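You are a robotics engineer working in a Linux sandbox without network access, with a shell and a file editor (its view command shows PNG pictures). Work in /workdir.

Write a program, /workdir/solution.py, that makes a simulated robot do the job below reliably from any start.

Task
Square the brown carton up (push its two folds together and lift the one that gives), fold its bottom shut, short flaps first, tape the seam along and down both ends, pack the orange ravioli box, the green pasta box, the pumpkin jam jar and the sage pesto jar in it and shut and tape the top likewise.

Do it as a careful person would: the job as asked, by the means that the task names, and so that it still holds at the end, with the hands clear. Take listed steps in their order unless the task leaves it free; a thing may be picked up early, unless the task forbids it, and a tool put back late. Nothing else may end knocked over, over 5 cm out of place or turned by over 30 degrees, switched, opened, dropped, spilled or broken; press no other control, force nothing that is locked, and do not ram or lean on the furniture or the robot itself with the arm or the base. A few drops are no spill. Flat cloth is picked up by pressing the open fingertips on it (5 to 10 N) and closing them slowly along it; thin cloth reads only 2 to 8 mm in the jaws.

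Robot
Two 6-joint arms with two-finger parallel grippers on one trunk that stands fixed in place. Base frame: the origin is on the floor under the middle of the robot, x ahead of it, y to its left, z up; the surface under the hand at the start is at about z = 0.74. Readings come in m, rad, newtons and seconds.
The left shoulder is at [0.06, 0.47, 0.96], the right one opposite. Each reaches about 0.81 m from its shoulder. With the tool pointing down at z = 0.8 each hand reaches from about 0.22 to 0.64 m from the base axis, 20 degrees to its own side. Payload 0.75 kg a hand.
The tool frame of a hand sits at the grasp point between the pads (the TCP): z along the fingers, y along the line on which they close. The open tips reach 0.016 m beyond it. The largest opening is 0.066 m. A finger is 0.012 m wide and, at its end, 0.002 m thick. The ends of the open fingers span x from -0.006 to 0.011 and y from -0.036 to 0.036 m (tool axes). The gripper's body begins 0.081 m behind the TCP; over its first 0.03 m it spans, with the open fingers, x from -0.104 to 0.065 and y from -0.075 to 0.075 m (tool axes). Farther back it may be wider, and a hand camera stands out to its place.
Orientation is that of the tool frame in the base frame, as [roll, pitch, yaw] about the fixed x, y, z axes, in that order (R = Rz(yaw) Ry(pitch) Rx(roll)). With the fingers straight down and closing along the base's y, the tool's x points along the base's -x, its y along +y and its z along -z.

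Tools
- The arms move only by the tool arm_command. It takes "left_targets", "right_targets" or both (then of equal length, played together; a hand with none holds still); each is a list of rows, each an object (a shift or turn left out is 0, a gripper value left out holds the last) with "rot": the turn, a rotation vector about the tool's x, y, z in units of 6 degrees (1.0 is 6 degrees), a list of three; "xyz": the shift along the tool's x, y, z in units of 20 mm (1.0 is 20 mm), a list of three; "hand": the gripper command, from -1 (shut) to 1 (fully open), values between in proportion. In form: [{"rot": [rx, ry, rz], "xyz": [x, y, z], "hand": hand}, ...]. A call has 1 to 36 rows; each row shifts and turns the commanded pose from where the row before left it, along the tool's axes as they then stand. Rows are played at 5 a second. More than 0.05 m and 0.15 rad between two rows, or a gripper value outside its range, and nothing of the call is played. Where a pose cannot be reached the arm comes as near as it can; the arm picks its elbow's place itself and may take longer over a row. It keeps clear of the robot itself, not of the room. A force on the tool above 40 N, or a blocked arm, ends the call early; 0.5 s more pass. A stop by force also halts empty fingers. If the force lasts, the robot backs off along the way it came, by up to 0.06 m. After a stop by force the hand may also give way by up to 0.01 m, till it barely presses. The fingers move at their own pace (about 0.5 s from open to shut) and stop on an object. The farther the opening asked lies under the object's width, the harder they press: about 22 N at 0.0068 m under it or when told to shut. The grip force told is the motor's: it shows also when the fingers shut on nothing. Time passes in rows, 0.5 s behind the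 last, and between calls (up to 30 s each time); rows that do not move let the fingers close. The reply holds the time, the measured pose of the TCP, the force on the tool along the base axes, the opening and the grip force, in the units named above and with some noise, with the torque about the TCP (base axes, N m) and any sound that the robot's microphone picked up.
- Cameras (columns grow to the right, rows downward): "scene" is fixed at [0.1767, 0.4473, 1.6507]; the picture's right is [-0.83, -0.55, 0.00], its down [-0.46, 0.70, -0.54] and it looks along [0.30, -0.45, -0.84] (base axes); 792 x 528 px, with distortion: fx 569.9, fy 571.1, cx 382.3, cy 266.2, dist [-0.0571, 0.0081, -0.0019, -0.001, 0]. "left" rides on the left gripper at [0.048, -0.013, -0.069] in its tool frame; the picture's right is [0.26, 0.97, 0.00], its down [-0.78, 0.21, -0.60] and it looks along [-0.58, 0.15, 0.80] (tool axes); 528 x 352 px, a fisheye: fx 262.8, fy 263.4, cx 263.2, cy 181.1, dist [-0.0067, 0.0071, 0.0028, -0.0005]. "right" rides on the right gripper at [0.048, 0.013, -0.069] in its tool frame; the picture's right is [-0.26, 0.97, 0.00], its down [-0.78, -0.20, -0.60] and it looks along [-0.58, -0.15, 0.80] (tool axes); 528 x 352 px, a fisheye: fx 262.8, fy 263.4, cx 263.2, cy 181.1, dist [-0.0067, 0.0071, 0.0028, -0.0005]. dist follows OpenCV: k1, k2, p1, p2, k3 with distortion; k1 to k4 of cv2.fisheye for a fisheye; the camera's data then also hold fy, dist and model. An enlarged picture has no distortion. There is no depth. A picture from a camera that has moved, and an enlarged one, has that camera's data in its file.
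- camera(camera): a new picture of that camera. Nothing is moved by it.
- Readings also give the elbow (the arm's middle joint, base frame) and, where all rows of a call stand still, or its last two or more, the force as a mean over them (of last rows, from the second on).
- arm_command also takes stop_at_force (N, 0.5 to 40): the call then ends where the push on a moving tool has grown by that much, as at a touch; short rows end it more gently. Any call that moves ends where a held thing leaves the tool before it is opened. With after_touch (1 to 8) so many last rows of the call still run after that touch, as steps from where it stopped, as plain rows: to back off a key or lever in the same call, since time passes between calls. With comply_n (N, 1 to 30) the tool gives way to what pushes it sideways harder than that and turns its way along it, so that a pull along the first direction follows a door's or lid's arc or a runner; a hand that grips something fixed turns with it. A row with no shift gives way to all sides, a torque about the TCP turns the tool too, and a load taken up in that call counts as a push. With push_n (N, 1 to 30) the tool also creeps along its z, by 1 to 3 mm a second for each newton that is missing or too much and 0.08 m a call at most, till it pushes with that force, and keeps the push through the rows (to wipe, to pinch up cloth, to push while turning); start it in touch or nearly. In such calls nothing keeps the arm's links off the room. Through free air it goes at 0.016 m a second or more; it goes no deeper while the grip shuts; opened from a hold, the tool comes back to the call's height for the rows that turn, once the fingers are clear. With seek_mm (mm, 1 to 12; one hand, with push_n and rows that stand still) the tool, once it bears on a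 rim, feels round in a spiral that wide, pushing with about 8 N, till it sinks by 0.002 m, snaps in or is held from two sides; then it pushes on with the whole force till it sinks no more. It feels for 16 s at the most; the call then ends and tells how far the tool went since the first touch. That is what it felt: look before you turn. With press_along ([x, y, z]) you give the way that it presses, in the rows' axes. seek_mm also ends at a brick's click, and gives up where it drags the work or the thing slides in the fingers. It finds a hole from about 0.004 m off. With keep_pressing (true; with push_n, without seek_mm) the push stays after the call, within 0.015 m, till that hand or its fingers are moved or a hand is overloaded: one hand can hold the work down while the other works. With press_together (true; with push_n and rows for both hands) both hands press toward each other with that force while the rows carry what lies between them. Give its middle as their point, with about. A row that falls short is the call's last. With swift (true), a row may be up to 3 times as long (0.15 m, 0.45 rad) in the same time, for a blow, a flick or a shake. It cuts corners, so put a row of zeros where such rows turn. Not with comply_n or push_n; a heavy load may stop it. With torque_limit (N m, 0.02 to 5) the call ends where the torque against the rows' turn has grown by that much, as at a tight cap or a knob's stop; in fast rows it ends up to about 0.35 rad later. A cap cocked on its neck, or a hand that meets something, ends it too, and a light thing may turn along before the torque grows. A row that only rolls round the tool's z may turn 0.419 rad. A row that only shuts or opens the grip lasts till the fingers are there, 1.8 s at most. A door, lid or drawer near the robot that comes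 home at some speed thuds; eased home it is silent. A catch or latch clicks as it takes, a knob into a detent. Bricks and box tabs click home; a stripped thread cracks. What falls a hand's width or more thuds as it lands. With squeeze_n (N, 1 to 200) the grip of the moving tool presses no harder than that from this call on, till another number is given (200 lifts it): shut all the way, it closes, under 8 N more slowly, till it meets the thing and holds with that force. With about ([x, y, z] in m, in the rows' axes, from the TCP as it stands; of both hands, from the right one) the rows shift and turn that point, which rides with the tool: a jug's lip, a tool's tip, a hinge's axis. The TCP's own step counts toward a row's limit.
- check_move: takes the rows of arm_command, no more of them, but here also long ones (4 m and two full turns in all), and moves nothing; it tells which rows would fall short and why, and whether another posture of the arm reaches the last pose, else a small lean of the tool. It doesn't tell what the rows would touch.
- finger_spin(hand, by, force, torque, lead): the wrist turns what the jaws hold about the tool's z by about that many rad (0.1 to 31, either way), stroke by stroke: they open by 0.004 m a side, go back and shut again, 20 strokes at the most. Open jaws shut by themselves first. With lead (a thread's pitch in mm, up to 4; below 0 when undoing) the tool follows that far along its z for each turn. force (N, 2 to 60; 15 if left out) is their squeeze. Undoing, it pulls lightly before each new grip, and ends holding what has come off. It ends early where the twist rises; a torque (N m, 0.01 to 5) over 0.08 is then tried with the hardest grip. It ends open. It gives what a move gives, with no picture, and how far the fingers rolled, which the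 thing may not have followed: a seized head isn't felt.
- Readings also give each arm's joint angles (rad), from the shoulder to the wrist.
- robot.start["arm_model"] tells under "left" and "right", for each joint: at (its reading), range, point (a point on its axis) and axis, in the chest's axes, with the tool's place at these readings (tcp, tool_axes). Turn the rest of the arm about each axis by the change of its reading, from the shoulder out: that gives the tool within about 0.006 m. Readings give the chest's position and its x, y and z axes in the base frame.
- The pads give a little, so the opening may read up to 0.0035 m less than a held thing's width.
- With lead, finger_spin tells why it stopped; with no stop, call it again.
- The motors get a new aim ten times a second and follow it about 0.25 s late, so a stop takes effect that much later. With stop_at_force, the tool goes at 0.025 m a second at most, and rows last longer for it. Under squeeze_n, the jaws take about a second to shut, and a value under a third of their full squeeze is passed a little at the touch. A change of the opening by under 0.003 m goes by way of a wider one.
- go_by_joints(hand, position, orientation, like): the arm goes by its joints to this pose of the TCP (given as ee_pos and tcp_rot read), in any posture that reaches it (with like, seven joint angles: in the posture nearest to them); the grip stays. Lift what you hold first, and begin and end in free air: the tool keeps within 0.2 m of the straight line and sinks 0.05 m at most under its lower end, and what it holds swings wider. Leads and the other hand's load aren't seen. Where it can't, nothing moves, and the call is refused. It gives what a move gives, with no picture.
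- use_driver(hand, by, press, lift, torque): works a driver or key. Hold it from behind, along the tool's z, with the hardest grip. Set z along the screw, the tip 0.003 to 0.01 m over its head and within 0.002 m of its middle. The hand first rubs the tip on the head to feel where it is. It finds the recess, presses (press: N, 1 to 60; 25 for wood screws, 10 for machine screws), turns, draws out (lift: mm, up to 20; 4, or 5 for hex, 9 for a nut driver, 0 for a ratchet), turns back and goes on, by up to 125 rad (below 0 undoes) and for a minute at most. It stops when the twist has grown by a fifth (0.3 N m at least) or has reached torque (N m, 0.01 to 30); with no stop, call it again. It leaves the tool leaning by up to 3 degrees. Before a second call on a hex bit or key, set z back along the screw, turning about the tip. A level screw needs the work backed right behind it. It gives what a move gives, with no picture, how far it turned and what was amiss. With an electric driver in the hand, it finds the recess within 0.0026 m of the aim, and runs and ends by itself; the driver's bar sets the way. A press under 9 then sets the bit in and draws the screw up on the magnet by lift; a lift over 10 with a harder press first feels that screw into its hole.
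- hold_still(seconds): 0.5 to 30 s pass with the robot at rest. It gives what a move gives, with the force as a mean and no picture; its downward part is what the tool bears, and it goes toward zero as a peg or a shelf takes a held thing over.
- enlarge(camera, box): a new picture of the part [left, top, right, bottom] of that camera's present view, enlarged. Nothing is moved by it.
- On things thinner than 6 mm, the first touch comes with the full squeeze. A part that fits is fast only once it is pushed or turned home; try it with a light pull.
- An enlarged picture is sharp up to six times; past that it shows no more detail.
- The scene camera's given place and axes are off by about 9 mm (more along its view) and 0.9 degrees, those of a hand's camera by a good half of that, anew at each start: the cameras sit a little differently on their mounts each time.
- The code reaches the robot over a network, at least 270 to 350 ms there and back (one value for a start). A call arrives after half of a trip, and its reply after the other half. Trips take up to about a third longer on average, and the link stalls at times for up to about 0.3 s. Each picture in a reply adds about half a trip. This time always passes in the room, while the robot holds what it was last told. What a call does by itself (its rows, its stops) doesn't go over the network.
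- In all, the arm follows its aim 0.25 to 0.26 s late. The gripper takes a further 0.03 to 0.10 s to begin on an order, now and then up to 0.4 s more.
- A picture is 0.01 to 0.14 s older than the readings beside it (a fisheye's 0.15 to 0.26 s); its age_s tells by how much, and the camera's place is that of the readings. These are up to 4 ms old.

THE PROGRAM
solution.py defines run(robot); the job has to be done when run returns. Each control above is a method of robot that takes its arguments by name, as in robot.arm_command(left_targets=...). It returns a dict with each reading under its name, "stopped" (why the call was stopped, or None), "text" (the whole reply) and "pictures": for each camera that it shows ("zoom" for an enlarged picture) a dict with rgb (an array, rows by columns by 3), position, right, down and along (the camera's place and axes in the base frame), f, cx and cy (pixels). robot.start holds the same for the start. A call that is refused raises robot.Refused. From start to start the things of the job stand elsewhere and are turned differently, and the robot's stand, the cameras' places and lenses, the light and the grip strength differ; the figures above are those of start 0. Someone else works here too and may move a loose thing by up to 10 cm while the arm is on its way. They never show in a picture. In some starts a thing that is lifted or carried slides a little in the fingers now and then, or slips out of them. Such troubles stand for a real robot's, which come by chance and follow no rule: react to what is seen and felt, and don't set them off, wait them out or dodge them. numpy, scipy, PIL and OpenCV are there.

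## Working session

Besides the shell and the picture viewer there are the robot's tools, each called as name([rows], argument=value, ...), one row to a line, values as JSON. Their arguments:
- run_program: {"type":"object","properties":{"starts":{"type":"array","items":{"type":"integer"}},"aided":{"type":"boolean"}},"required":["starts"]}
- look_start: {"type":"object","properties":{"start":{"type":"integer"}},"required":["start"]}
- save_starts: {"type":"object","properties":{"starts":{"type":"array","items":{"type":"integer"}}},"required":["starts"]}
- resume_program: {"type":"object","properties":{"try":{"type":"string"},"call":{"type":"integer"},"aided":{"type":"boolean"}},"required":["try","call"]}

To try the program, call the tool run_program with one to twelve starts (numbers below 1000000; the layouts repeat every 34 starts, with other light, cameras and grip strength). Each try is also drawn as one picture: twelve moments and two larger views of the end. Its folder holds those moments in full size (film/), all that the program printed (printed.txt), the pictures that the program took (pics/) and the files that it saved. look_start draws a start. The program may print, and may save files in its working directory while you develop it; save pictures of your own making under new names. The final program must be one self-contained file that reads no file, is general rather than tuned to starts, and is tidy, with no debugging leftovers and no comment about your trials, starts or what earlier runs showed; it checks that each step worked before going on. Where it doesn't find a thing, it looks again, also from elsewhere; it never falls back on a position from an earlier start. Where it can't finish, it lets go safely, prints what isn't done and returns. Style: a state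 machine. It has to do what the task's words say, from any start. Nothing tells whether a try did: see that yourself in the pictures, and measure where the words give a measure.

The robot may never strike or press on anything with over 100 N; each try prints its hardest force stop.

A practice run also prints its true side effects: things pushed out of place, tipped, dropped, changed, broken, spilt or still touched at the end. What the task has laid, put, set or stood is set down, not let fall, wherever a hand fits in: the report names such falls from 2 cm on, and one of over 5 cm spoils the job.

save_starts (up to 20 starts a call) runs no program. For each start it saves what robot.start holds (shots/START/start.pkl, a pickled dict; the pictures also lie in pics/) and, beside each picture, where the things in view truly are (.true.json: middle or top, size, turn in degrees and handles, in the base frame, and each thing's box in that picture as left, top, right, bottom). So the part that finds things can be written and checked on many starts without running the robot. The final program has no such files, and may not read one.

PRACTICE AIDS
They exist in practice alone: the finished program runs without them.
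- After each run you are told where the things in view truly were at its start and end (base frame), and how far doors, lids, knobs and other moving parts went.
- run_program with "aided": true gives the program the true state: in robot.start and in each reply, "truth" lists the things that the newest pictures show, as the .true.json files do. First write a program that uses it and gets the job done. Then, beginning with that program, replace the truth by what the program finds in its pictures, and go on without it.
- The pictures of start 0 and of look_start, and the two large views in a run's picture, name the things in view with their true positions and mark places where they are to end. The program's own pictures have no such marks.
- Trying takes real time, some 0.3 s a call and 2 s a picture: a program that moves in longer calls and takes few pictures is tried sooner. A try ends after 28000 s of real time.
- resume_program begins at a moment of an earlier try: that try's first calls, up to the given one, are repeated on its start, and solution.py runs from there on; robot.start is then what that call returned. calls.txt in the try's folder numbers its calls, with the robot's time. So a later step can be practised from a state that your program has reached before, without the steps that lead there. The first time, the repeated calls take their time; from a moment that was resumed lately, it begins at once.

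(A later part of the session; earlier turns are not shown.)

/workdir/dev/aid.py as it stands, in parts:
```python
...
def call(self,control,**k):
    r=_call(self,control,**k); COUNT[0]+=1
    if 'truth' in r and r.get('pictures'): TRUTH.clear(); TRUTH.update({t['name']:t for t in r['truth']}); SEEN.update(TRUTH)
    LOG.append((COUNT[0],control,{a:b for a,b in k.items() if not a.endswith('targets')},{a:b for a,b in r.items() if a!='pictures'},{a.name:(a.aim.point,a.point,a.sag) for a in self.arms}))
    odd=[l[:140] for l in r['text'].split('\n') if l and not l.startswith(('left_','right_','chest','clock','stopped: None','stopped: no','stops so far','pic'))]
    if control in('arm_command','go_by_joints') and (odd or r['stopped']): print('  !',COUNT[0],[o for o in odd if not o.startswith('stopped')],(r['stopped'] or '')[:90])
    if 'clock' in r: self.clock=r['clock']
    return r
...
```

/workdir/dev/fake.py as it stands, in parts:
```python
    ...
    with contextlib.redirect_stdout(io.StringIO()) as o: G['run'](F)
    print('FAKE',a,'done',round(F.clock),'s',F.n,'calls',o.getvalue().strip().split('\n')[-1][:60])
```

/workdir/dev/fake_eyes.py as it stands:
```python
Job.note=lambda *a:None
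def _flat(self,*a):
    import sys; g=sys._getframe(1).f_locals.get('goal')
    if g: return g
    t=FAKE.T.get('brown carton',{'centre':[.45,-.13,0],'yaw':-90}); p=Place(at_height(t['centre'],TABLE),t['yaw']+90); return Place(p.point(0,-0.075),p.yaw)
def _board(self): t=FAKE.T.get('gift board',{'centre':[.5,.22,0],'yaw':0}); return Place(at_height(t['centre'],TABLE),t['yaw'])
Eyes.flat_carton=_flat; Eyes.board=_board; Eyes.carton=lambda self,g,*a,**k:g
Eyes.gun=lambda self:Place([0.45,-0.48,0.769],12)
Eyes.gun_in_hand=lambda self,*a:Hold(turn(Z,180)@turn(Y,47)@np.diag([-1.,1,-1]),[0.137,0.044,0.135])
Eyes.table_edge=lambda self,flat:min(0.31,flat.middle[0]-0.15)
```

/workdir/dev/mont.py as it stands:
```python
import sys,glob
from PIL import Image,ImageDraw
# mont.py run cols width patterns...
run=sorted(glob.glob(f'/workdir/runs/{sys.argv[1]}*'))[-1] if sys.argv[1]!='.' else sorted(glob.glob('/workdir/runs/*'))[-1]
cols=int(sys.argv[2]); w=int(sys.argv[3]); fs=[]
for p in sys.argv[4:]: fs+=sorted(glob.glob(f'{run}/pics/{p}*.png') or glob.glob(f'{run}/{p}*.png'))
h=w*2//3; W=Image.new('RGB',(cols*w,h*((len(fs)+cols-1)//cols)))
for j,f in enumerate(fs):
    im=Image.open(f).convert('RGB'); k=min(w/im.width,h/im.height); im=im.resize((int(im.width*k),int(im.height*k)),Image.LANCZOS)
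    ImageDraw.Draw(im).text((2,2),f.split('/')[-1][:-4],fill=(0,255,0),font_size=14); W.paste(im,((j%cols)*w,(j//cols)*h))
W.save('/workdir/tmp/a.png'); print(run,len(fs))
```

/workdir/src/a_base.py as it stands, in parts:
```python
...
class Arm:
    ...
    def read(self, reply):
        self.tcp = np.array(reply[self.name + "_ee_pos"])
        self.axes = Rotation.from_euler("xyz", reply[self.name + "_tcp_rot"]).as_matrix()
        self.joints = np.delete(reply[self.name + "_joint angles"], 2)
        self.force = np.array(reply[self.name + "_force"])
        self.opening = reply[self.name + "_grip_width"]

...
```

run_program(starts=[14,0,1,24,30], aided=true)

```text
start 14: the program ran to its end; ended at 189 s after 69 calls; force stops 0; side effects: none; picture: runs/036_start14/film.png
truly, at the start (base frame, m): brown carton middle [0.369, -0.03, 0.742], turned -72.0 degrees; orange ravioli box middle [0.518, 0.282, 0.768], turned -83.0 degrees; brown carton inside top [0.327, -0.044, 0.818], turned -72.0 degrees; green pasta box middle [0.424, 0.271, 0.768], turned -83.0 degrees; pumpkin jam jar middle [0.314, 0.306, 0.772], turned -83.0 degrees; sage pesto jar middle [0.325, 0.211, 0.772], turned -83.0 degrees; gift board middle [0.414, 0.27, 0.744], turned -83.0 degrees; brown carton left wall middle [0.358, 0.004, 0.748], turned to 2.0 degrees (shut 90.0, open 0.0); brown carton left bottom flap middle [0.278, -0.023, 0.748], turned to 0.0 degrees (shut 90.0, open 0.0); brown carton front bottom flap middle [0.285, -0.058, 0.742], turned to 0.0 degrees (shut 90.0, open 0.0); brown carton left top flap middle [0.439, 0.031, 0.748], turned to 0.0 degrees (shut 90.0, open 0.0); brown carton front top flap middle [0.454, -0.002, 0.742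], turned to 0.0 degrees (shut 90.0, open 0.0); brown carton back wall middle [0.417, -0.172, 0.751], turned to 178.0 degrees (shut 90.0, open 0.0); brown carton back bottom flap middle [0.332, -0.2, 0.751], turned to 0.0 degrees (shut 90.0, open 0.0); brown carton back top flap middle [0.501, -0.144, 0.751], turned to 0.0 degrees (shut 90.0, open 0.0); brown carton right bottom flap middle [0.347, -0.232, 0.744], turned to -0.0 degrees (shut 90.0, open 0.0)
truly, at the end (base frame, m): brown carton middle [0.405, -0.15, 0.742], turned -46.0 degrees; orange ravioli box middle [0.518, 0.282, 0.768], turned -83.0 degrees; green pasta box middle [0.424, 0.271, 0.768], turned -83.0 degrees; pumpkin jam jar middle [0.314, 0.306, 0.772], turned -83.0 degrees; sage pesto jar middle [0.325, 0.211, 0.772], turned -83.0 degrees; brown carton back wall middle [0.404, -0.149, 0.895], turned to 89.4 degrees (shut 90.0, open 0.0); brown carton left wall middle [0.327, -0.069, 0.819], turned to 90.6 degrees (shut 90.0, open 0.0); brown carton back top flap middle [0.468, -0.087, 0.894], turned to 1.4 degrees (shut 90.0, open 0.0); brown carton back bottom flap middle [0.34, -0.21, 0.896], turned to -0.5 degrees (shut 90.0, open 0.0); brown carton left top flap middle [0.388, -0.01, 0.819], turned to 0.2 degrees (shut 90.0, open 0.0); brown carton left bottom flap middle [0.266, -0.127, 0.819], turned to 0.0 degrees (shut 90.0, open 0.0); brown carton right wall middle [0.482, -0.23, 0.819], turned to 90.6 degrees (shut 90.0, open 0.0); brown carton right bottom flap middle [0.42, -0.288, 0.819], turned to 1.4 degrees (shut 90.0, open 0.0); brown carton front top flap middle [0.469, -0.088, 0.743], turned to 1.2 degrees (shut 90.0, open 0.0); brown carton front bottom flap middle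 [0.341, -0.211, 0.743], turned to 1.3 degrees (shut 90.0, open 0.0); red tape gun middle [0.453, -0.438, 0.769], turned 9.0 degrees
truly, parts that move: brown carton left wall turns from 90 (shut) to 0 (open) degrees: 2 at the start, 2 to 134.9 on the way, 90.6 at the end; brown carton left bottom flap turns from 90 (shut) to 0 (open) degrees: 0 at the start, 0 to 0 on the way, 0 at the end; brown carton front bottom flap turns from 90 (shut) to 0 (open) degrees: 0 at the start, 0 to 1.3 on the way, 1.3 at the end; brown carton left top flap turns from 90 (shut) to 0 (open) degrees: 0 at the start, 0 to 0.2 on the way, 0.2 at the end; brown carton front top flap turns from 90 (shut) to 0 (open) degrees: 0 at the start, 0 to 3.2 on the way, 1.2 at the end; brown carton back wall turns from 90 (shut) to 0 (open) degrees: 178 at the start, 45.1 to 178 on the way, 89.4 at the end; brown carton back bottom flap turns from 90 (shut) to 0 (open) degrees: 0 at the start, -0.5 to 0 on the way, -0.5 at the end; brown carton back top flap turns from 90 (shut) to 0 (open) degrees: 0 at the start, 0 to 1.8 on the way, 1.4 at the end
 tool's z of: [4.712, -1.396]", "right joints allow a turn about the tool's z of: [5.236, -0.873]"] 
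[51] clamped 215  lw=121 | [416 -62 843] 60 t13 e [5 0 1] [-11   6   7] 
  ! 52 ["left joints allow a turn about the tool's z of: [4.363, -1.745]", "right joints allow a turn about the tool's z of: [5.061, -0.873]"] 
[53] carried 213  lw=112 | [ 389 -137  837] 46 t8 e [ 4 -2  4] [-11  11   5] 
  ! 54 ["left joints allow a turn about the tool's z of: [4.363, -1.571]", "right joints allow a turn about the tool's z of: [5.236, -0.873]"] 
[55] down [303 -50 872] [ 451 -202  875]  lw=111 | [ 388 -138  829] 45 t6 e [ 5 -2  6] [-11  10  10] 
  ! 56 ["left joints allow a turn about the tool's z of: [4.538, -1.571]", "right joints allow a turn about the tool's z of: [5.236, -0.873]"] 
  ! 57 ["left joints allow a turn about the tool's z of: [3.84, -2.269]", "right joints allow a turn about the tool's z of: [4.887, -1.047]"] 
  ! 58 ["left joints allow a turn about the tool's z of: [3.142, -2.793]", "right joints allow a turn about the tool's z of: [2.793, -3.142]"] 
   carton [ 403 -148  819] 44 off [ 23 -18 -46] -1  lw=92 | [ 403 -148  819] 44 t0
== line_up done [59] 160s  lw=92 | [ 403 -148  819] 44 t0
  ! 60 ["left joints allow a turn about the tool's z of: [5.061, -0.873]", "right joints allow a turn about the tool's z of: [3.316, -2.618]"] 
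  ! 61 ["left joints allow a turn about the tool's z of: [5.236, -0.698]", "right joints allow a turn about the tool's z of: [3.491, -2.443]"] 
  ! 62 ["left joints allow a turn about the tool's z of: [5.236, -0.698]", "right joints allow a turn about the tool's z of: [3.491, -2.443]"] 
  ! 63 ["left joints allow a turn about the tool's z of: [5.236, -0.698]", "right joints allow a turn about the tool's z of: [3.491, -2.443]"] 
  ! 64 ["left joints allow a turn about the tool's z of: [5.061, -0.873]", "right joints allow a turn about the tool's z of: [3.491, -2.443]"] 
  ! 65 ["left joints allow a turn about the tool's z of: [5.061, -0.873]", "right joints allow a turn about the tool's z of: [3.491, -2.443]"] 
  ! 66 ["left joints allow a turn about the tool's z of: [5.061, -1.047]", "right joints allow a turn about the tool's z of: [3.491, -2.618]"] 
[67] bent  lw=95 | [ 400 -145  818] 44 t0 e [ 3 -1 16] [-2  9 10] 
  ! 69 ["left joints allow a turn about the tool's z of: [5.061, -0.873]", "right joints allow a turn about the tool's z of: [3.491, -2.443]"] 
== fold_short_flaps done [69] 188s  lw=95 | [ 400 -145  818] 44 t0

start 0: the program ran to its end; ended at 189 s after 76 calls; force stops 4, the hardest at 40 N; side effects: none; picture: runs/036_start0/film.png
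truly, at the start (base frame, m): brown carton middle [0.499, -0.138, 0.742], turned -97.0 degrees; orange ravioli box middle [0.463, 0.136, 0.768], turned 169.0 degrees; brown carton inside top [0.455, -0.132, 0.818], turned -97.0 degrees; green pasta box middle [0.481, 0.229, 0.768], turned 169.0 degrees; pumpkin jam jar middle [0.548, 0.323, 0.772], turned 169.0 degrees; sage pesto jar middle [0.454, 0.342, 0.772], turned 169.0 degrees; gift board middle [0.483, 0.239, 0.744], turned 169.0 degrees; brown carton left bottom flap middle [0.419, -0.092, 0.748], turned to 0.0 degrees (shut 90.0, open 0.0); brown carton front bottom flap middle [0.411, -0.127, 0.742], turned to 0.0 degrees (shut 90.0, open 0.0); brown carton back bottom flap middle [0.392, -0.275, 0.751], turned to 0.0 degrees (shut 90.0, open 0.0); brown carton left wall middle [0.503, -0.103, 0.748], turned to 2.0 degrees (shut 90.0, open 0.0); brown carton back wall middle [0.481, -0.286, 0.751], turned to 178.0 degrees (shut 90.0, open 0.0); brown carton left top flap middle [0.588, -0.113, 0.748], turned to 0.0 degrees (shut 90.0, open 0.0); brown carton front top flap middle [0.587, -0.148, 0.742], turned to 0.0 degrees (shut 90.0, open 0.0); brown carton back top flap middle [0.569, -0.297, 0.751], turned to 0.0 degrees (shut 90.0, open 0.0)
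truly, at the end (base frame, m): brown carton middle [0.489, -0.085, 0.742], turned -86.0 degrees; orange ravioli box middle [0.462, 0.145, 0.768], turned 175.0 degrees; brown carton inside top [0.445, -0.088, 0.818], turned -86.0 degrees; green pasta box middle [0.481, 0.229, 0.768], turned 169.0 degrees; pumpkin jam jar middle [0.548, 0.323, 0.772], turned 169.0 degrees; sage pesto jar middle [0.454, 0.342, 0.772], turned 169.0 degrees; brown carton back wall middle [0.498, -0.218, 0.814], turned to 152.9 degrees (shut 90.0, open 0.0); brown carton left wall middle [0.486, -0.041, 0.78], turned to 27.1 degrees (shut 90.0, open 0.0); brown carton back top flap middle [0.586, -0.213, 0.814], turned to 0.0 degrees (shut 90.0, open 0.0); brown carton back bottom flap middle [0.409, -0.224, 0.814], turned to 0.0 degrees (shut 90.0, open 0.0); brown carton left top flap middle [0.571, -0.036, 0.78], turned to 0.0 degrees (shut 90.0, open 0.0); brown carton left bottom flap middle [0.402, -0.046, 0.78], turned to 0.0 degrees (shut 90.0, open 0.0); brown carton right bottom flap middle [0.416, -0.268, 0.776], turned to 0.0 degrees (shut 90.0, open 0.0); brown carton front top flap middle [0.578, -0.079, 0.742], turned to 1.0 degrees (shut 90.0, open 0.0); brown carton front bottom flap middle [0.4, -0.091, 0.742], turned to 0.1 degrees (shut 90.0, open 0.0); carton leaflet middle [0.745, -0.18, 0.873], turned -90.0 degrees
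truly, parts that move: brown carton left bottom flap turns from 90 (shut) to 0 (open) degrees: 0 at the start, 0 to 0 on the way, 0 at the end; brown carton front bottom flap turns from 90 (shut) to 0 (open) degrees: 0 at the start, 0 to 0.1 on the way, 0.1 at the end; brown carton back bottom flap turns from 90 (shut) to 0 (open) degrees: 0 at the start, 0 to 0 on the way, 0 at the end; brown carton left wall turns from 90 (shut) to 0 (open) degrees: 2 at the start, 2 to 77.2 on the way, 27.1 at the end; brown carton back wall turns from 90 (shut) to 0 (open) degrees: 178 at the start, 102.8 to 178 on the way, 152.9 at the end; brown carton left top flap turns from 90 (shut) to 0 (open) degrees: 0 at the start, 0 to 0 on the way, 0 at the end; brown carton front top flap turns from 90 (shut) to 0 (open) degrees: 0 at the start, 0 to 1 on the way, 1 at the end; brown carton back top flap turns from 90 (shut) to 0 (open) degrees: 0 at the start, 0 to 0 on the way, 0 at the end
ints allow a turn about the tool's z of: [1.745, -4.363]", "right joints allow a turn about the tool's z of: [4.887, -1.047]"] 
  ! 58 ["left joints allow a turn about the tool's z of: [1.745, -4.363]", "right joints allow a turn about the tool's z of: [4.887, -1.047]"] 
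  ! 59 ["left joints allow a turn about the tool's z of: [1.745, -4.189]", "right joints allow a turn about the tool's z of: [4.887, -1.047]"] 
[60] clamped 203  lw=27 | [ 494 -152  778] 4 t0 e [-13 -13   3] [-7 17  2] 
  ! 61 ["left joints allow a turn about the tool's z of: [4.189, -1.745]", "right joints allow a turn about the tool's z of: [5.061, -0.873]"] 
[62] carried 212  lw=27 | [ 494 -152  778] 4 t0 e [ 6  4 -6] [-14  13   6] 
  ! 63 ["left joints allow a turn about the tool's z of: [4.363, -1.745]", "right joints allow a turn about the tool's z of: [5.061, -0.873]"] 
[64] down [324 -45 869] [ 468 -198  872]  lw=27 | [ 494 -152  778] 4 t0 e [6 3 3] [-14  14   6] 
  ! 65 ["left joints allow a turn about the tool's z of: [4.538, -1.571]", "right joints allow a turn about the tool's z of: [5.061, -0.873]"] 
  ! 66 ["left joints allow a turn about the tool's z of: [3.665, -2.269]", "right joints allow a turn about the tool's z of: [4.887, -1.047]"] 
  ! 67 ["left joints allow a turn about the tool's z of: [3.142, -2.793]", "right joints allow a turn about the tool's z of: [2.793, -3.142]"] 
   carton [ 494 -152  778] 4 off [ 93 -22 -87] -41  | [ 494 -152  778] 4 t0
== line_up done [68] 164s  | [ 494 -152  778] 4 t0
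  ! 69 ["left joints allow a turn about the tool's z of: [3.84, -2.094]", "right joints allow a turn about the tool's z of: [2.967, -2.967]"] 
  ! 70 ["left joints allow a turn about the tool's z of: [3.84, -2.269]", "right joints allow a turn about the tool's z of: [3.142, -2.967]"] 
  ! 71 ["left joints allow a turn about the tool's z of: [3.84, -2.094]", "right joints allow a turn about the tool's z of: [2.967, -2.967]"] 
  ! 72 ["left joints allow a turn about the tool's z of: [3.84, -2.094]", "right joints allow a turn about the tool's z of: [2.967, -2.967]"] 
  ! 73 ["left joints allow a turn about the tool's z of: [4.014, -2.094]", "right joints allow a turn about the tool's z of: [2.793, -3.142]"] 
[74] bent  lw=27 | [ 494 -152  778] 4 t0 e [-1  0 -1] [1 2 1] 
  ! 76 ["left joints allow a turn about the tool's z of: [3.84, -2.094]", "right joints allow a turn about the tool's z of: [2.967, -2.967]"] 
== fold_short_flaps done [76] 189s  lw=27 | [ 494 -152  778] 4 t0

start 1: the program ran to its end; ended at 189 s after 72 calls; force stops 1, the hardest at 40 N; side effects: none; picture: runs/036_start1/film.png
truly, at the start (base frame, m): brown carton middle [0.34, -0.163, 0.742], turned -75.0 degrees; orange ravioli box middle [0.569, 0.083, 0.768], turned -94.0 degrees; brown carton inside top [0.297, -0.175, 0.818], turned -75.0 degrees; green pasta box middle [0.474, 0.089, 0.768], turned -94.0 degrees; pumpkin jam jar middle [0.373, 0.145, 0.772], turned -94.0 degrees; sage pesto jar middle [0.366, 0.049, 0.772], turned -94.0 degrees; brown carton back wall middle [0.38, -0.307, 0.751], turned to 178.0 degrees (shut 90.0, open 0.0); brown carton left wall middle [0.331, -0.129, 0.748], turned to 2.0 degrees (shut 90.0, open 0.0); brown carton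 front bottom flap middle [0.255, -0.186, 0.742], turned to 0.0 degrees (shut 90.0, open 0.0); brown carton front top flap middle [0.426, -0.139, 0.742], turned to 0.0 degrees (shut 90.0, open 0.0); brown carton back bottom flap middle [0.294, -0.331, 0.751], turned to 0.0 degrees (shut 90.0, open 0.0); brown carton back top flap middle [0.466, -0.284, 0.751], turned to 0.0 degrees (shut 90.0, open 0.0); brown carton left bottom flap middle [0.249, -0.151, 0.748], turned to 0.0 degrees (shut 90.0, open 0.0); brown carton left top flap middle [0.413, -0.106, 0.748], turned to 0.0 degrees (shut 90.0, open 0.0); gift board middle [0.464, 0.09, 0.744], turned -94.0 degrees; carton leaflet middle [0.676, -0.268, 0.873], turned -105.0 degrees
truly, at the end (base frame, m): brown carton middle [0.354, -0.163, 0.742], turned -83.0 degrees; orange ravioli box middle [0.569, 0.083, 0.768], turned -94.0 degrees; brown carton inside top [0.31, -0.169, 0.818], turned -83.0 degrees; green pasta box middle [0.474, 0.089, 0.768], turned -94.0 degrees; pumpkin jam jar middle [0.373, 0.145, 0.772], turned -94.0 degrees; sage pesto jar middle [0.366, 0.049, 0.772], turned -94.0 degrees; brown carton left wall middle [0.349, -0.128, 0.748], turned to 2.0 degrees (shut 90.0, open 0.0); brown carton back wall middle [0.373, -0.312, 0.751], turned to 178.0 degrees (shut 90.0, open 0.0); brown carton left top flap middle [0.434, -0.117, 0.748], turned to 0.0 degrees (shut 90.0, open 0.0); brown carton left bottom flap middle [0.265, -0.139, 0.748], turned to 0.0 degrees (shut 90.0, open 0.0); brown carton front top flap middle [0.442, -0.151, 0.742], turned to 0.2 degrees (shut 90.0, open 0.0); brown carton back top flap middle [0.461, -0.3, 0.751], turned to 0.0 degrees (shut 90.0, open 0.0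); brown carton front bottom flap middle [0.266, -0.174, 0.742], turned to 0.1 degrees (shut 90.0, open 0.0); brown carton back bottom flap middle [0.285, -0.323, 0.751], turned to 0.0 degrees (shut 90.0, open 0.0); carton leaflet middle [0.676, -0.268, 0.873], turned -105.0 degrees; gift board middle [0.464, 0.09, 0.744], turned -94.0 degrees
truly, parts that move: brown carton back wall turns from 90 (shut) to 0 (open) degrees: 178 at the start, 174.6 to 178 on the way, 178 at the end; brown carton left wall turns from 90 (shut) to 0 (open) degrees: 2 at the start, 2 to 5.4 on the way, 2 at the end; brown carton front bottom flap turns from 90 (shut) to 0 (open) degrees: 0 at the start, 0 to 0.1 on the way, 0.1 at the end; brown carton front top flap turns from 90 (shut) to 0 (open) degrees: 0 at the start, 0 to 0.2 on the way, 0.2 at the end; brown carton back bottom flap turns from 90 (shut) to 0 (open) degrees: 0 at the start, 0 to 0 on the way, 0 at the end; brown carton back top flap turns from 90 (shut) to 0 (open) degrees: 0 at the start, 0 to 0 on the way, 0 at the end; brown carton left bottom flap turns from 90 (shut) to 0 (open) degrees: 0 at the start, 0 to 0 on the way, 0 at the end; brown carton left top flap turns from 90 (shut) to 0 (open) degrees: 0 at the start, 0 to 0 on the way, 0 at the end
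a turn about the tool's z of: [2.094, -4.014]", "right joints allow a turn about the tool's z of: [5.236, -0.698]"] 
  ! 54 ["left joints allow a turn about the tool's z of: [2.094, -4.014]", "right joints allow a turn about the tool's z of: [5.236, -0.698]"] 
  ! 55 ["left joints allow a turn about the tool's z of: [2.094, -3.84]", "right joints allow a turn about the tool's z of: [5.236, -0.698]"] 
[56] clamped 214  lw=2 | [ 364 -238  746] 7 t0 e [-3 -6 13] [-6 12  3] 
  ! 57 ["left joints allow a turn about the tool's z of: [4.363, -1.745]", "right joints allow a turn about the tool's z of: [5.236, -0.698]"] 
[58] carried 205  lw=2 | [ 364 -238  746] 7 t0 e [14  2  8] [-15  12   2] 
  ! 59 ["left joints allow a turn about the tool's z of: [4.363, -1.571]", "right joints allow a turn about the tool's z of: [5.236, -0.698]"] 
[60] down [292 -77 879] [ 428 -230  868]  lw=2 | [ 364 -238  746] 7 t0 e [13  1 13] [-14  12   2] 
  ! 61 ["left joints allow a turn about the tool's z of: [4.538, -1.571]", "right joints allow a turn about the tool's z of: [5.236, -0.698]"] 
  ! 62 ["left joints allow a turn about the tool's z of: [3.84, -2.094]", "right joints allow a turn about the tool's z of: [4.887, -1.047]"] 
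  ! 63 ["left joints allow a turn about the tool's z of: [3.142, -2.793]", "right joints allow a turn about the tool's z of: [2.793, -3.316]"] 
   carton [ 364 -238  746] 7 off [   3  -78 -119] -38  lw=2 | [ 364 -238  746] 7 t0
== line_up done [64] 164s  lw=2 | [ 364 -238  746] 7 t0
  ! 65 ["left joints allow a turn about the tool's z of: [4.189, -1.745]", "right joints allow a turn about the tool's z of: [3.142, -2.793]"] 
  ! 66 ["left joints allow a turn about the tool's z of: [4.189, -1.745]", "right joints allow a turn about the tool's z of: [3.316, -2.618]"] 
  ! 67 ["left joints allow a turn about the tool's z of: [4.189, -1.745]", "right joints allow a turn about the tool's z of: [3.316, -2.793]"] 
  ! 68 ["left joints allow a turn about the tool's z of: [4.189, -1.745]", "right joints allow a turn about the tool's z of: [3.316, -2.618]"] 
  ! 69 ["left joints allow a turn about the tool's z of: [4.363, -1.745]", "right joints allow a turn about the tool's z of: [3.142, -2.967]"] 
[70] bent  lw=2 | [ 364 -238  746] 7 t0 e [ 1  1 -2] [0 0 0] 
  ! 72 ["left joints allow a turn about the tool's z of: [4.189, -1.745]", "right joints allow a turn about the tool's z of: [3.142, -2.793]"] 
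== fold_short_flaps done [72] 189s  lw=2 | [ 364 -238  746] 7 t0

start 24: the program ran to its end; ended at 196 s after 77 calls; force stops 1, the hardest at 40 N; side effects: none; picture: runs/036_start24/film.png
truly, at the start (base frame, m): brown carton middle [0.453, -0.134, 0.742], turned -60.0 degrees; orange ravioli box middle [0.436, 0.112, 0.768], turned 100.0 degrees; brown carton inside top [0.414, -0.156, 0.818], turned -60.0 degrees; green pasta box middle [0.529, 0.128, 0.768], turned 100.0 degrees; pumpkin jam jar middle [0.641, 0.099, 0.772], turned 100.0 degrees; sage pesto jar middle [0.624, 0.194, 0.772], turned 100.0 degrees; gift board middle [0.539, 0.13, 0.744], turned 100.0 degrees; brown carton left bottom flap middle [0.362, -0.146, 0.748], turned to 0.0 degrees (shut 90.0, open 0.0); brown carton front bottom flap middle [0.376, -0.178, 0.742], turned to 0.0 degrees (shut 90.0, open 0.0); brown carton left wall middle [0.436, -0.104, 0.748], turned to 2.0 degrees (shut 90.0, open 0.0); brown carton left top flap middle [0.509, -0.062, 0.748], turned to 0.0 degrees (shut 90.0, open 0.0); brown carton front top flap middle [0.53, -0.09, 0.742], turned to 0.0 degrees (shut 90.0, open 0.0); brown carton back bottom flap middle [0.45, -0.308, 0.751], turned to 0.0 degrees (shut 90.0, open 0.0); brown carton back wall middle [0.527, -0.264, 0.751], turned to 178.0 degrees (shut 90.0, open 0.0); brown carton right bottom flap middle [0.471, -0.337, 0.744], turned to -0.0 degrees (shut 90.0, open 0.0); brown carton right wall middle [0.545, -0.295, 0.744], turned to 2.0 degrees (shut 90.0, open 0.0)
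truly, at the end (base frame, m): brown carton middle [0.384, -0.119, 0.742], turned -74.0 degrees; orange ravioli box middle [0.436, 0.124, 0.768], turned 98.0 degrees; brown carton inside top [0.341, -0.132, 0.818], turned -74.0 degrees; green pasta box middle [0.531, 0.137, 0.768], turned 98.0 degrees; pumpkin jam jar middle [0.641, 0.104, 0.772], turned 98.0 degrees; sage pesto jar middle [0.628, 0.199, 0.772], turned 98.0 degrees; brown carton left wall middle [0.374, -0.086, 0.748], turned to 2.0 degrees (shut 90.0, open 0.0); brown carton back wall middle [0.426, -0.263, 0.751], turned to 178.0 degrees (shut 90.0, open 0.0); brown carton left top flap middle [0.455, -0.062, 0.748], turned to -0.0 degrees (shut 90.0, open 0.0); brown carton right wall middle [0.436, -0.297, 0.744], turned to 2.0 degrees (shut 90.0, open 0.0); brown carton front top flap middle [0.469, -0.095, 0.742], turned to 0.3 degrees (shut 90.0, open 0.0); brown carton left bottom flap middle [0.292, -0.11, 0.748], turned to 0.0 degrees (shut 90.0, open 0.0); brown carton back top flap middle [0.511, -0.238, 0.751], turned to 0.0 degrees (shut 90.0, open 0.0); brown carton back bottom flap middle [0.341, -0.288, 0.751], turned to 0.0 degrees (shut 90.0, open 0.0); brown carton right top flap middle [0.517, -0.273, 0.745], turned to 0.3 degrees (shut 90.0, open 0.0); brown carton front bottom flap middle [0.299, -0.144, 0.742], turned to 0.0 degrees (shut 90.0, open 0.0)
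truly, parts that move: brown carton left bottom flap turns from 90 (shut) to 0 (open) degrees: 0 at the start, 0 to 0 on the way, 0 at the end; brown carton front bottom flap turns from 90 (shut) to 0 (open) degrees: 0 at the start, 0 to 0.1 on the way, 0 at the end; brown carton left wall turns from 90 (shut) to 0 (open) degrees: 2 at the start, 2 to 2 on the way, 2 at the end; brown carton left top flap turns from 90 (shut) to 0 (open) degrees: 0 at the start, 0 to 0 on the way, -0 at the end; brown carton front top flap turns from 90 (shut) to 0 (open) degrees: 0 at the start, 0 to 0.3 on the way, 0.3 at the end; brown carton back bottom flap turns from 90 (shut) to 0 (open) degrees: 0 at the start, 0 to 0 on the way, 0 at the end; brown carton back wall turns from 90 (shut) to 0 (open) degrees: 178 at the start, 178 to 178 on the way, 178 at the end; brown carton right bottom flap turns from 90 (shut) to 0 (open) degrees: -0 at the start, -0 to -0 on the way, -0 at the end
low a turn about the tool's z of: [2.094, -4.014]", "right joints allow a turn about the tool's z of: [5.236, -0.873]"] 
  ! 59 ["left joints allow a turn about the tool's z of: [2.269, -3.84]", "right joints allow a turn about the tool's z of: [5.061, -0.873]"] 
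[60] clamped 212  lw=2 | [ 405 -192  746] 16 t0 e [ 2 -4  7] [-6 14  1] 
  ! 61 ["left joints allow a turn about the tool's z of: [4.363, -1.745]", "right joints allow a turn about the tool's z of: [5.061, -0.873]"] 
[62] carried 202  lw=2 | [ 405 -192  746] 16 t0 e [11 -1  4] [-14  16   4] 
  ! 63 ["left joints allow a turn about the tool's z of: [4.363, -1.745]", "right joints allow a turn about the tool's z of: [5.061, -0.873]"] 
[64] down [330 -50 876] [ 469 -196  869]  lw=2 | [ 405 -192  746] 16 t0 e [12 -2 10] [-14  16   4] 
  ! 65 ["left joints allow a turn about the tool's z of: [4.538, -1.571]", "right joints allow a turn about the tool's z of: [5.061, -0.873]"] 
  ! 66 ["left joints allow a turn about the tool's z of: [3.665, -2.269]", "right joints allow a turn about the tool's z of: [4.887, -1.047]"] 
  ! 67 ["left joints allow a turn about the tool's z of: [3.142, -2.793]", "right joints allow a turn about the tool's z of: [2.793, -3.142]"] 
   carton [ 405 -191  746] 16 off [   5  -61 -119] -29  | [ 405 -191  746] 16 t0
== line_up done [68] 170s  | [ 405 -191  746] 16 t0
  ! 69 ["left joints allow a turn about the tool's z of: [4.363, -1.571]", "right joints allow a turn about the tool's z of: [3.142, -2.793]"] 
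  ! 70 ["left joints allow a turn about the tool's z of: [4.363, -1.571]", "right joints allow a turn about the tool's z of: [3.316, -2.618]"] 
  ! 71 ["left joints allow a turn about the tool's z of: [4.363, -1.571]", "right joints allow a turn about the tool's z of: [3.316, -2.618]"] 
  ! 72 ["left joints allow a turn about the tool's z of: [4.363, -1.571]", "right joints allow a turn about the tool's z of: [3.316, -2.793]"] 
  ! 73 ["left joints allow a turn about the tool's z of: [4.363, -1.571]", "right joints allow a turn about the tool's z of: [3.316, -2.793]"] 
  ! 74 ["left joints allow a turn about the tool's z of: [4.363, -1.571]", "right joints allow a turn about the tool's z of: [3.142, -2.967]"] 
[75] bent  lw=2 | [ 405 -192  746] 16 t0 e [2 0 3] [0 2 2] 
  ! 77 ["left joints allow a turn about the tool's z of: [4.363, -1.571]", "right joints allow a turn about the tool's z of: [3.142, -2.793]"] 
== fold_short_flaps done [77] 196s  lw=2 | [ 405 -192  746] 16 t0

start 30: the program ran to its end; ended at 198 s after 76 calls; force stops 2, the hardest at 45 N; side effects: none; picture: runs/036_start30/film.png
truly, at the start (base frame, m): brown carton middle [0.455, -0.104, 0.742], turned -124.0 degrees; orange ravioli box middle [0.312, 0.244, 0.768], turned 70.0 degrees; brown carton inside top [0.418, -0.079, 0.818], turned -124.0 degrees; green pasta box middle [0.402, 0.211, 0.768], turned 70.0 degrees; pumpkin jam jar middle [0.484, 0.131, 0.772], turned 70.0 degrees; sage pesto jar middle [0.517, 0.221, 0.772], turned 70.0 degrees; gift board middle [0.411, 0.208, 0.744], turned 70.0 degrees; brown carton back bottom flap middle [0.298, -0.18, 0.751], turned to 0.0 degrees (shut 90.0, open 0.0); brown carton front bottom flap middle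 [0.381, -0.055, 0.742], turned to 0.0 degrees (shut 90.0, open 0.0); brown carton left bottom flap middle [0.404, -0.028, 0.748], turned to 0.0 degrees (shut 90.0, open 0.0); brown carton right bottom flap middle [0.282, -0.211, 0.744], turned to -0.0 degrees (shut 90.0, open 0.0); brown carton back wall middle [0.372, -0.229, 0.751], turned to 178.0 degrees (shut 90.0, open 0.0); brown carton left wall middle [0.474, -0.075, 0.748], turned to 2.0 degrees (shut 90.0, open 0.0); brown carton right wall middle [0.352, -0.258, 0.744], turned to 2.0 degrees (shut 90.0, open 0.0); brown carton back top flap middle [0.446, -0.278, 0.751], turned to 0.0 degrees (shut 90.0, open 0.0); brown carton front top flap middle [0.529, -0.153, 0.742], turned to 0.0 degrees (shut 90.0, open 0.0)
truly, at the end (base frame, m): brown carton middle [0.437, -0.104, 0.742], turned -122.0 degrees; orange ravioli box middle [0.312, 0.244, 0.768], turned 70.0 degrees; brown carton inside top [0.399, -0.081, 0.818], turned -122.0 degrees; green pasta box middle [0.402, 0.211, 0.768], turned 70.0 degrees; pumpkin jam jar middle [0.484, 0.131, 0.772], turned 70.0 degrees; sage pesto jar middle [0.517, 0.221, 0.772], turned 70.0 degrees; brown carton left wall middle [0.456, -0.074, 0.748], turned to 2.0 degrees (shut 90.0, open 0.0); brown carton back wall middle [0.358, -0.232, 0.751], turned to 178.0 degrees (shut 90.0, open 0.0); brown carton right wall middle [0.34, -0.262, 0.744], turned to 2.0 degrees (shut 90.0, open 0.0); brown carton left top flap middle [0.528, -0.119, 0.748], turned to 0.0 degrees (shut 90.0, open 0.0); brown carton left bottom flap middle [0.383, -0.03, 0.748], turned to 0.0 degrees (shut 90.0, open 0.0); brown carton back top flap middle [0.434, -0.279, 0.751], turned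 to 0.0 degrees (shut 90.0, open 0.0); brown carton front top flap middle [0.513, -0.151, 0.742], turned to 0.1 degrees (shut 90.0, open 0.0); brown carton front bottom flap middle [0.362, -0.058, 0.742], turned to 0.1 degrees (shut 90.0, open 0.0); brown carton back bottom flap middle [0.283, -0.185, 0.751], turned to 0.0 degrees (shut 90.0, open 0.0); brown carton right top flap middle [0.412, -0.306, 0.744], turned to -0.0 degrees (shut 90.0, open 0.0)
truly, parts that move: brown carton back bottom flap turns from 90 (shut) to 0 (open) degrees: 0 at the start, 0 to 0 on the way, 0 at the end; brown carton front bottom flap turns from 90 (shut) to 0 (open) degrees: 0 at the start, 0 to 0.1 on the way, 0.1 at the end; brown carton left bottom flap turns from 90 (shut) to 0 (open) degrees: 0 at the start, 0 to 0 on the way, 0 at the end; brown carton right bottom flap turns from 90 (shut) to 0 (open) degrees: -0 at the start, -0 to -0 on the way, -0 at the end; brown carton back wall turns from 90 (shut) to 0 (open) degrees: 178 at the start, 178 to 178 on the way, 178 at the end; brown carton left wall turns from 90 (shut) to 0 (open) degrees: 2 at the start, 2 to 2 on the way, 2 at the end; brown carton right wall turns from 90 (shut) to 0 (open) degrees: 2 at the start, 2 to 2 on the way, 2 at the end; brown carton back top flap turns from 90 (shut) to 0 (open) degrees: 0 at the start, 0 to 0 on the way, 0 at the end
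turn about the tool's z of: [1.396, -4.538]", "right joints allow a turn about the tool's z of: [4.887, -1.222]"] 
[58] clamped 193  lw=2 | [ 398 -168  746] -32 t0 e [-28 -20   3] [5 5 7] 
  ! 59 ["left joints allow a turn about the tool's z of: [4.363, -1.571]", "right joints allow a turn about the tool's z of: [5.061, -0.873]"] 
[60] carried 202  lw=2 | [ 398 -168  746] -32 t0 e [11 -6 12] [-17  10  -1] 
  ! 61 ["left joints allow a turn about the tool's z of: [4.538, -1.571]", "right joints allow a turn about the tool's z of: [5.236, -0.873]"] 
[62] down [308 -57 877] [ 445 -201  864]  lw=2 | [ 398 -168  746] -32 t0 e [10 -9 12] [-17  11  -2] 
  ! 63 ["left joints allow a turn about the tool's z of: [4.538, -1.396]", "right joints allow a turn about the tool's z of: [5.236, -0.873]"] 
  ! 64 ["left joints allow a turn about the tool's z of: [3.84, -2.269]", "right joints allow a turn about the tool's z of: [4.887, -1.047]"] 
  ! 65 ["left joints allow a turn about the tool's z of: [3.142, -2.793]", "right joints allow a turn about the tool's z of: [2.793, -3.142]"] 
   carton [ 397 -168  746] -32 off [  17  -38 -119] -77  | [ 397 -168  746] -32 t0
== line_up done [66] 170s  | [ 397 -168  746] -32 t0
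  ! 67 ["left joints allow a turn about the tool's z of: [3.142, -2.793]", "right joints allow a turn about the tool's z of: [1.92, -4.014]"] 
  ! 68 ["left joints allow a turn about the tool's z of: [3.142, -2.793]", "right joints allow a turn about the tool's z of: [2.094, -4.014]"] 
  ! 69 ["left joints allow a turn about the tool's z of: [3.142, -2.793]", "right joints allow a turn about the tool's z of: [2.094, -4.014]"] 
  ! 70 ["left joints allow a turn about the tool's z of: [3.142, -2.793]", "right joints allow a turn about the tool's z of: [1.92, -4.014]"] 
  ! 71 ["left joints allow a turn about the tool's z of: [3.142, -2.793]", "right joints allow a turn about the tool's z of: [1.92, -4.189]"] 
  ! 72 ["left joints allow a turn about the tool's z of: [3.316, -2.793]", "right joints allow a turn about the tool's z of: [1.92, -4.189]"] 
  ! 73 ["left joints allow a turn about the tool's z of: [3.316, -2.618]", "right joints allow a turn about the tool's z of: [1.745, -4.363]"] 
[74] bent  lw=2 | [ 398 -168  746] -32 t0 e [ 1 -1  3] [2 0 1] 
  ! 76 ["left joints allow a turn about the tool's z of: [3.142, -2.793]", "right joints allow a turn about the tool's z of: [1.92, -4.189]"] 
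== fold_short_flaps done [76] 198s  lw=2 | [ 398 -168  746] -32 t0
```

```bash
cd /workdir; python3 - <<'E'
s=open('dev/aid.py').read()
s=s.replace("'stops so far','pic')","'stops so far','pic','left joints','right joints')")
s=s.replace("LOG=[];","import builtins\ndef print(*a):\n    with open('out.txt','a') as f: builtins.print(*a,file=f)\nLOG=[];")
open('dev/aid.py','w').write(s)
s=open('dev/fake.py').read()
s=s.replace("o.getvalue().strip().split('\\n')[-1][:60]","open('out.txt').read().strip().split('\\n')[-1][:60]")
open('dev/fake.py','w').write(s)
E
for s in 14 0 1 24 30; do echo "#### $s"; grep -v "joints allow.*\] $" runs/036_start$s/printed.txt | sed 's/\["left joints.*"\]//' | cut -c1-150 | awk '/stand_up done/{exit} {print}' | head -$([ $s = 14 ] && echo 22 || echo 14); done
```

```text
#### 14
== survey done [3] 4s  | [ 393 -101  746] 18 t0
[4] goal [0 0 0] 0  | [ 393 -101  746] 18 t0 e [0 1 0] [-3 -2  4] 
== draw_near done [4] 4s  | [ 393 -101  746] 18 t0
[12] span 376  lw=2 | [395 -96 748] 15 t1 e [ 9 -5  3] [-1 -6  0] 
[14] given 3 22 [-15.  30.   3.] [ 14. -16.  -4.]  lw=13 | [ 401 -102  760] 14 t1 e [11 -5  3] [-1 -6  2] 
[16] given 6 42 [-14.  29.   3.] [  4. -20.  -1.]  lw=22 | [ 402 -103  774] 13 t2 e [14 -8  5] [-1 -5  2] 
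[18] mid  lw=91 | [400 -54 865] 14 t30 e [ 3 -2  0] [ 2 -4  1] 
[21] deep 159  lw=135 | [382   6 915] 9 t59 e [ 0 -1  1] [ 5 -1  7] 
[25] back  lw=92 | [396 -34 848] 14 t17 e [4 6 0] [ 2 -4  3] 
== square_up done [27] 94s  lw=92 | [396 -34 848] 14 t17
   carton [393 -22 817] 14 off [ 6 13 -1] -4  lw=79 | [393 -22 817] 14 t0
[36] clamped 219  lw=66 | [390 -22 840] 13 t10 e [-4 -5  5] [-9  7 -2] 
[39] carried 226  ftf=3 lw=65 rbf=6 | [412 -69 878] 68 t24 e [12  3  7] [-15   7  10] 
[41] down [303 -40 875] [ 453 -208  876]  btf=2 ftf=3 lw=64 rbf=7 | [419 -58 860] 67 t21 e [11  2 11] [-13   8  11] 
#### 0
== survey done [3] 4s  | [ 490 -212  746] -7 t0
[4] goal [ 0 10  0] 16.0  | [ 490 -212  746] -7 t0 e [-3  0  3] [ 0 -1  0] 
[15] missed [ 1 -2  0] -4.0  | [ 492 -205  746] 5 t0 e [-5  2  2] [-1 -1  3] 
== draw_near done [15] 22s  | [ 492 -205  746] 5 t0
[23] span 371  lw=2 | [ 494 -190  746] 3 t0 e [ 5 -3  1] [-4  4 -1] 
  ! 24  stopped in row 4 (left hand): the force on the tool passed its limit at 40 N (the readings
[25] given -1 3 [1900 -300 1100] [-3. -1.  1.]  lw=2 | [ 496 -192  747] 3 t0 e [0 0 0] [0 0 0] 
[27] given 3 34 [-19.  32.   2.] [ 11. -16.  -4.]  lw=14 | [ 502 -193  763] 4 t1 e [ 6 -5  4] [-2 -4 -6] 
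[29] given 7 55 [-16.  29.   2.] [ -1. -15.  -2.]  lw=23 | [ 504 -192  774] 4 t1 e [ 7 -6  5] [-1 -1 -5] 
  ! 30  stopped in row 12 (left hand): the force on the tool passed its limit at 40 N (the reading
[31] mid  lw=37 | [ 504 -167  800] 4 t3 e [0 0 0] [0 0 0] 
  ! 32  stopped in row 3 (left hand): the force on the tool passed its limit at 40 N (the readings
[33] deep 334  lw=53 | [ 493 -145  809] 5 t2 e [0 0 0] [0 0 0] 
  ! 36  stopped in row 4 (left hand): the force on the tool passed its limit at 40 N (the readings
#### 1
== survey done [3] 4s  lw=2 | [ 360 -235  746] 15 t0
[4] goal [0 0 0] -8.0  lw=2 | [ 360 -235  746] 15 t0 e [1 0 1] [1 0 0] 
[13] missed [-1 -5  0] 1000  lw=2 | [ 358 -240  746] 8 t0 e [-1  1  0] [ 0 -1  3] 
== draw_near done [13] 18s  lw=2 | [ 358 -240  746] 8 t0
[20] span 374  lw=3 | [ 360 -232  748] 6 t1 e [11 -3  2] [-3 -1  0] 
  ! 21  stopped in row 3 (left hand): the force on the tool passed its limit at 40 N (the readings
[22] given -1 6 [ 200 -500 -900] [-0. -1.  2.]  lw=5 | [ 363 -233  752] 6 t0 e [0 0 0] [0 0 0] 
[24] given 42 35 [-2.  3.  2.] [ 7. -0. -7.]  lw=2 | [ 364 -238  746] 7 t0 e [  6 -25  20] [-13  14  -5] 
[26] mid  lw=2 | [ 364 -238  746] 7 t0 e [ 1 -1  1] [ 0  0 -6] 
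[29] deep 159  lw=2 | [ 364 -238  746] 7 t0 e [ 0  0 -1] [4 0 1] 
[33] back  lw=2 | [ 364 -238  746] 7 t0 e [3 1 4] [-5 -3 -5] 
== square_up done [35] 105s  lw=2 | [ 364 -238  746] 7 t0
   carton [ 364 -238  746] 7 off [  0 -51 -72] -1  lw=2 | [ 364 -238  746] 7 t0
[42] clamped 210  lw=2 | [ 364 -238  746] 7 t0 e [ -2 -10   8] [-8 11  1] 
#### 24
== survey done [3] 4s  | [ 490 -199  746] 30 t0
[4] goal [-100    0    0] 16.0  | [ 490 -199  746] 30 t0 e [-2  1  7] [ 0  1 -3] 
[15] missed [21  0  0] -26.0  | [ 412 -198  746] 20 t0 e [-3  3  2] [ 0 -1  2] 
== draw_near done [15] 23s  | [ 412 -198  746] 20 t0
[23] span 365  lw=2 | [ 400 -188  750] 17 t1 e [ 6 -5  4] [-5  4  2] 
  ! 24  stopped in row 5 (left hand): the force on the tool passed its limit at 40 N (the readings
[25] given -1 10 [ 4. -4. -1.] [-1400  -900  1700]  lw=2 | [ 405 -192  746] 16 t0 e [0 0 0] [0 0 0] 
[27] given 54 37 [-4.  5. -0.] [10.  2. -5.]  lw=2 | [ 405 -192  746] 16 t0 e [ 13 -25  23] [-17  21  -3] 
[29] mid  lw=2 | [ 405 -192  746] 16 t0 e [ 3 -1  8] [3 0 0] 
[32] deep 162  lw=2 | [ 405 -192  746] 16 t0 e [1 2 2] [1 2 1] 
[36] back  lw=2 | [ 405 -192  746] 16 t0 e [-1  1  3] [ 0 -4 -5] 
== square_up done [38] 110s  lw=2 | [ 405 -192  746] 16 t0
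   carton [ 405 -191  746] 16 off [  4 -39 -72] -4  | [ 405 -191  746] 16 t0
[46] clamped 208  lw=2 | [ 405 -192  746] 16 t0 e [ 2 -8 11] [-12  14   0] 
#### 30
== survey done [3] 4s  | [ 414 -166  746] -34 t0
[4] goal [-10  10   0] 16.0  | [ 414 -166  746] -34 t0 e [1 1 3] [ 0 -3  1] 
[15] missed [-2 -6  0] -15.0  | [ 402 -162  746] -33 t0 e [-3  0 -1] [ 1 -2  3] 
== draw_near done [15] 23s  | [ 402 -162  746] -33 t0
  ! 21  stopped in row 3 (right hand): the force on the tool passed its limit at 45 N (the reading
  ! 22  stopped in row 4 (right hand): the force on the tool passed its limit at 40 N (the reading
[23] span 392  lw=2 | [ 402 -162  746] -33 t0 e [0 0 0] [0 0 0] 
[25] given 55 29 [ 15. -10.   0.] [ 2.  1. -5.]  lw=2 | [ 398 -167  746] -32 t0 e [-24 -29   6] [24  5  9] 
[27] mid  lw=2 | [ 398 -168  746] -32 t0 e [-1 -5 -1] [ 7 -5 -1] 
[30] deep 156  lw=2 | [ 398 -168  746] -32 t0 e [-3 -1 -4] [ 5 -1  1] 
[34] back  lw=2 | [ 398 -168  746] -32 t0 e [6 3 6] [-2 -4 -5] 
== square_up done [36] 108s  lw=2 | [ 398 -168  746] -32 t0
   carton [ 397 -168  746] -32 off [-22 -37 -72] 1  | [ 397 -168  746] -32 t0
[45] clamped 191  lw=2 | [ 398 -168  746] -32 t0 e [-25 -18  14] [ 5 12  9] 
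```

```bash
cd /workdir; ls runs/036_start14/pics | tr '\n' ' '; python3 dev/mont.py 036_start14 3 520 021 025 036 039 041 04[4-6]
```

```text
000_left.json 000_left.png 000_right.json 000_right.png 000_scene.json 000_scene.png 003_scene.json 003_scene.png 004_scene.json 004_scene.png 014_scene.json 014_scene.png 016_scene.json 016_scene.png 018_scene.json 018_scene.png 020_scene.json 020_scene.png 023_scene.json 023_scene.png 029_scene.json 029_scene.png 035_scene.json 035_scene.png 042_scene.json 042_scene.png 046_scene.json 046_scene.png 048_scene.json 048_scene.png 053_scene.json 053_scene.png 060_scene.json 060_scene.png 062_scene.json 062_scene.png 064_scene.json 064_scene.png 069_scene.json 069_scene.png 078_scene.json 078_scene.png /workdir/runs/036_start14 1
```

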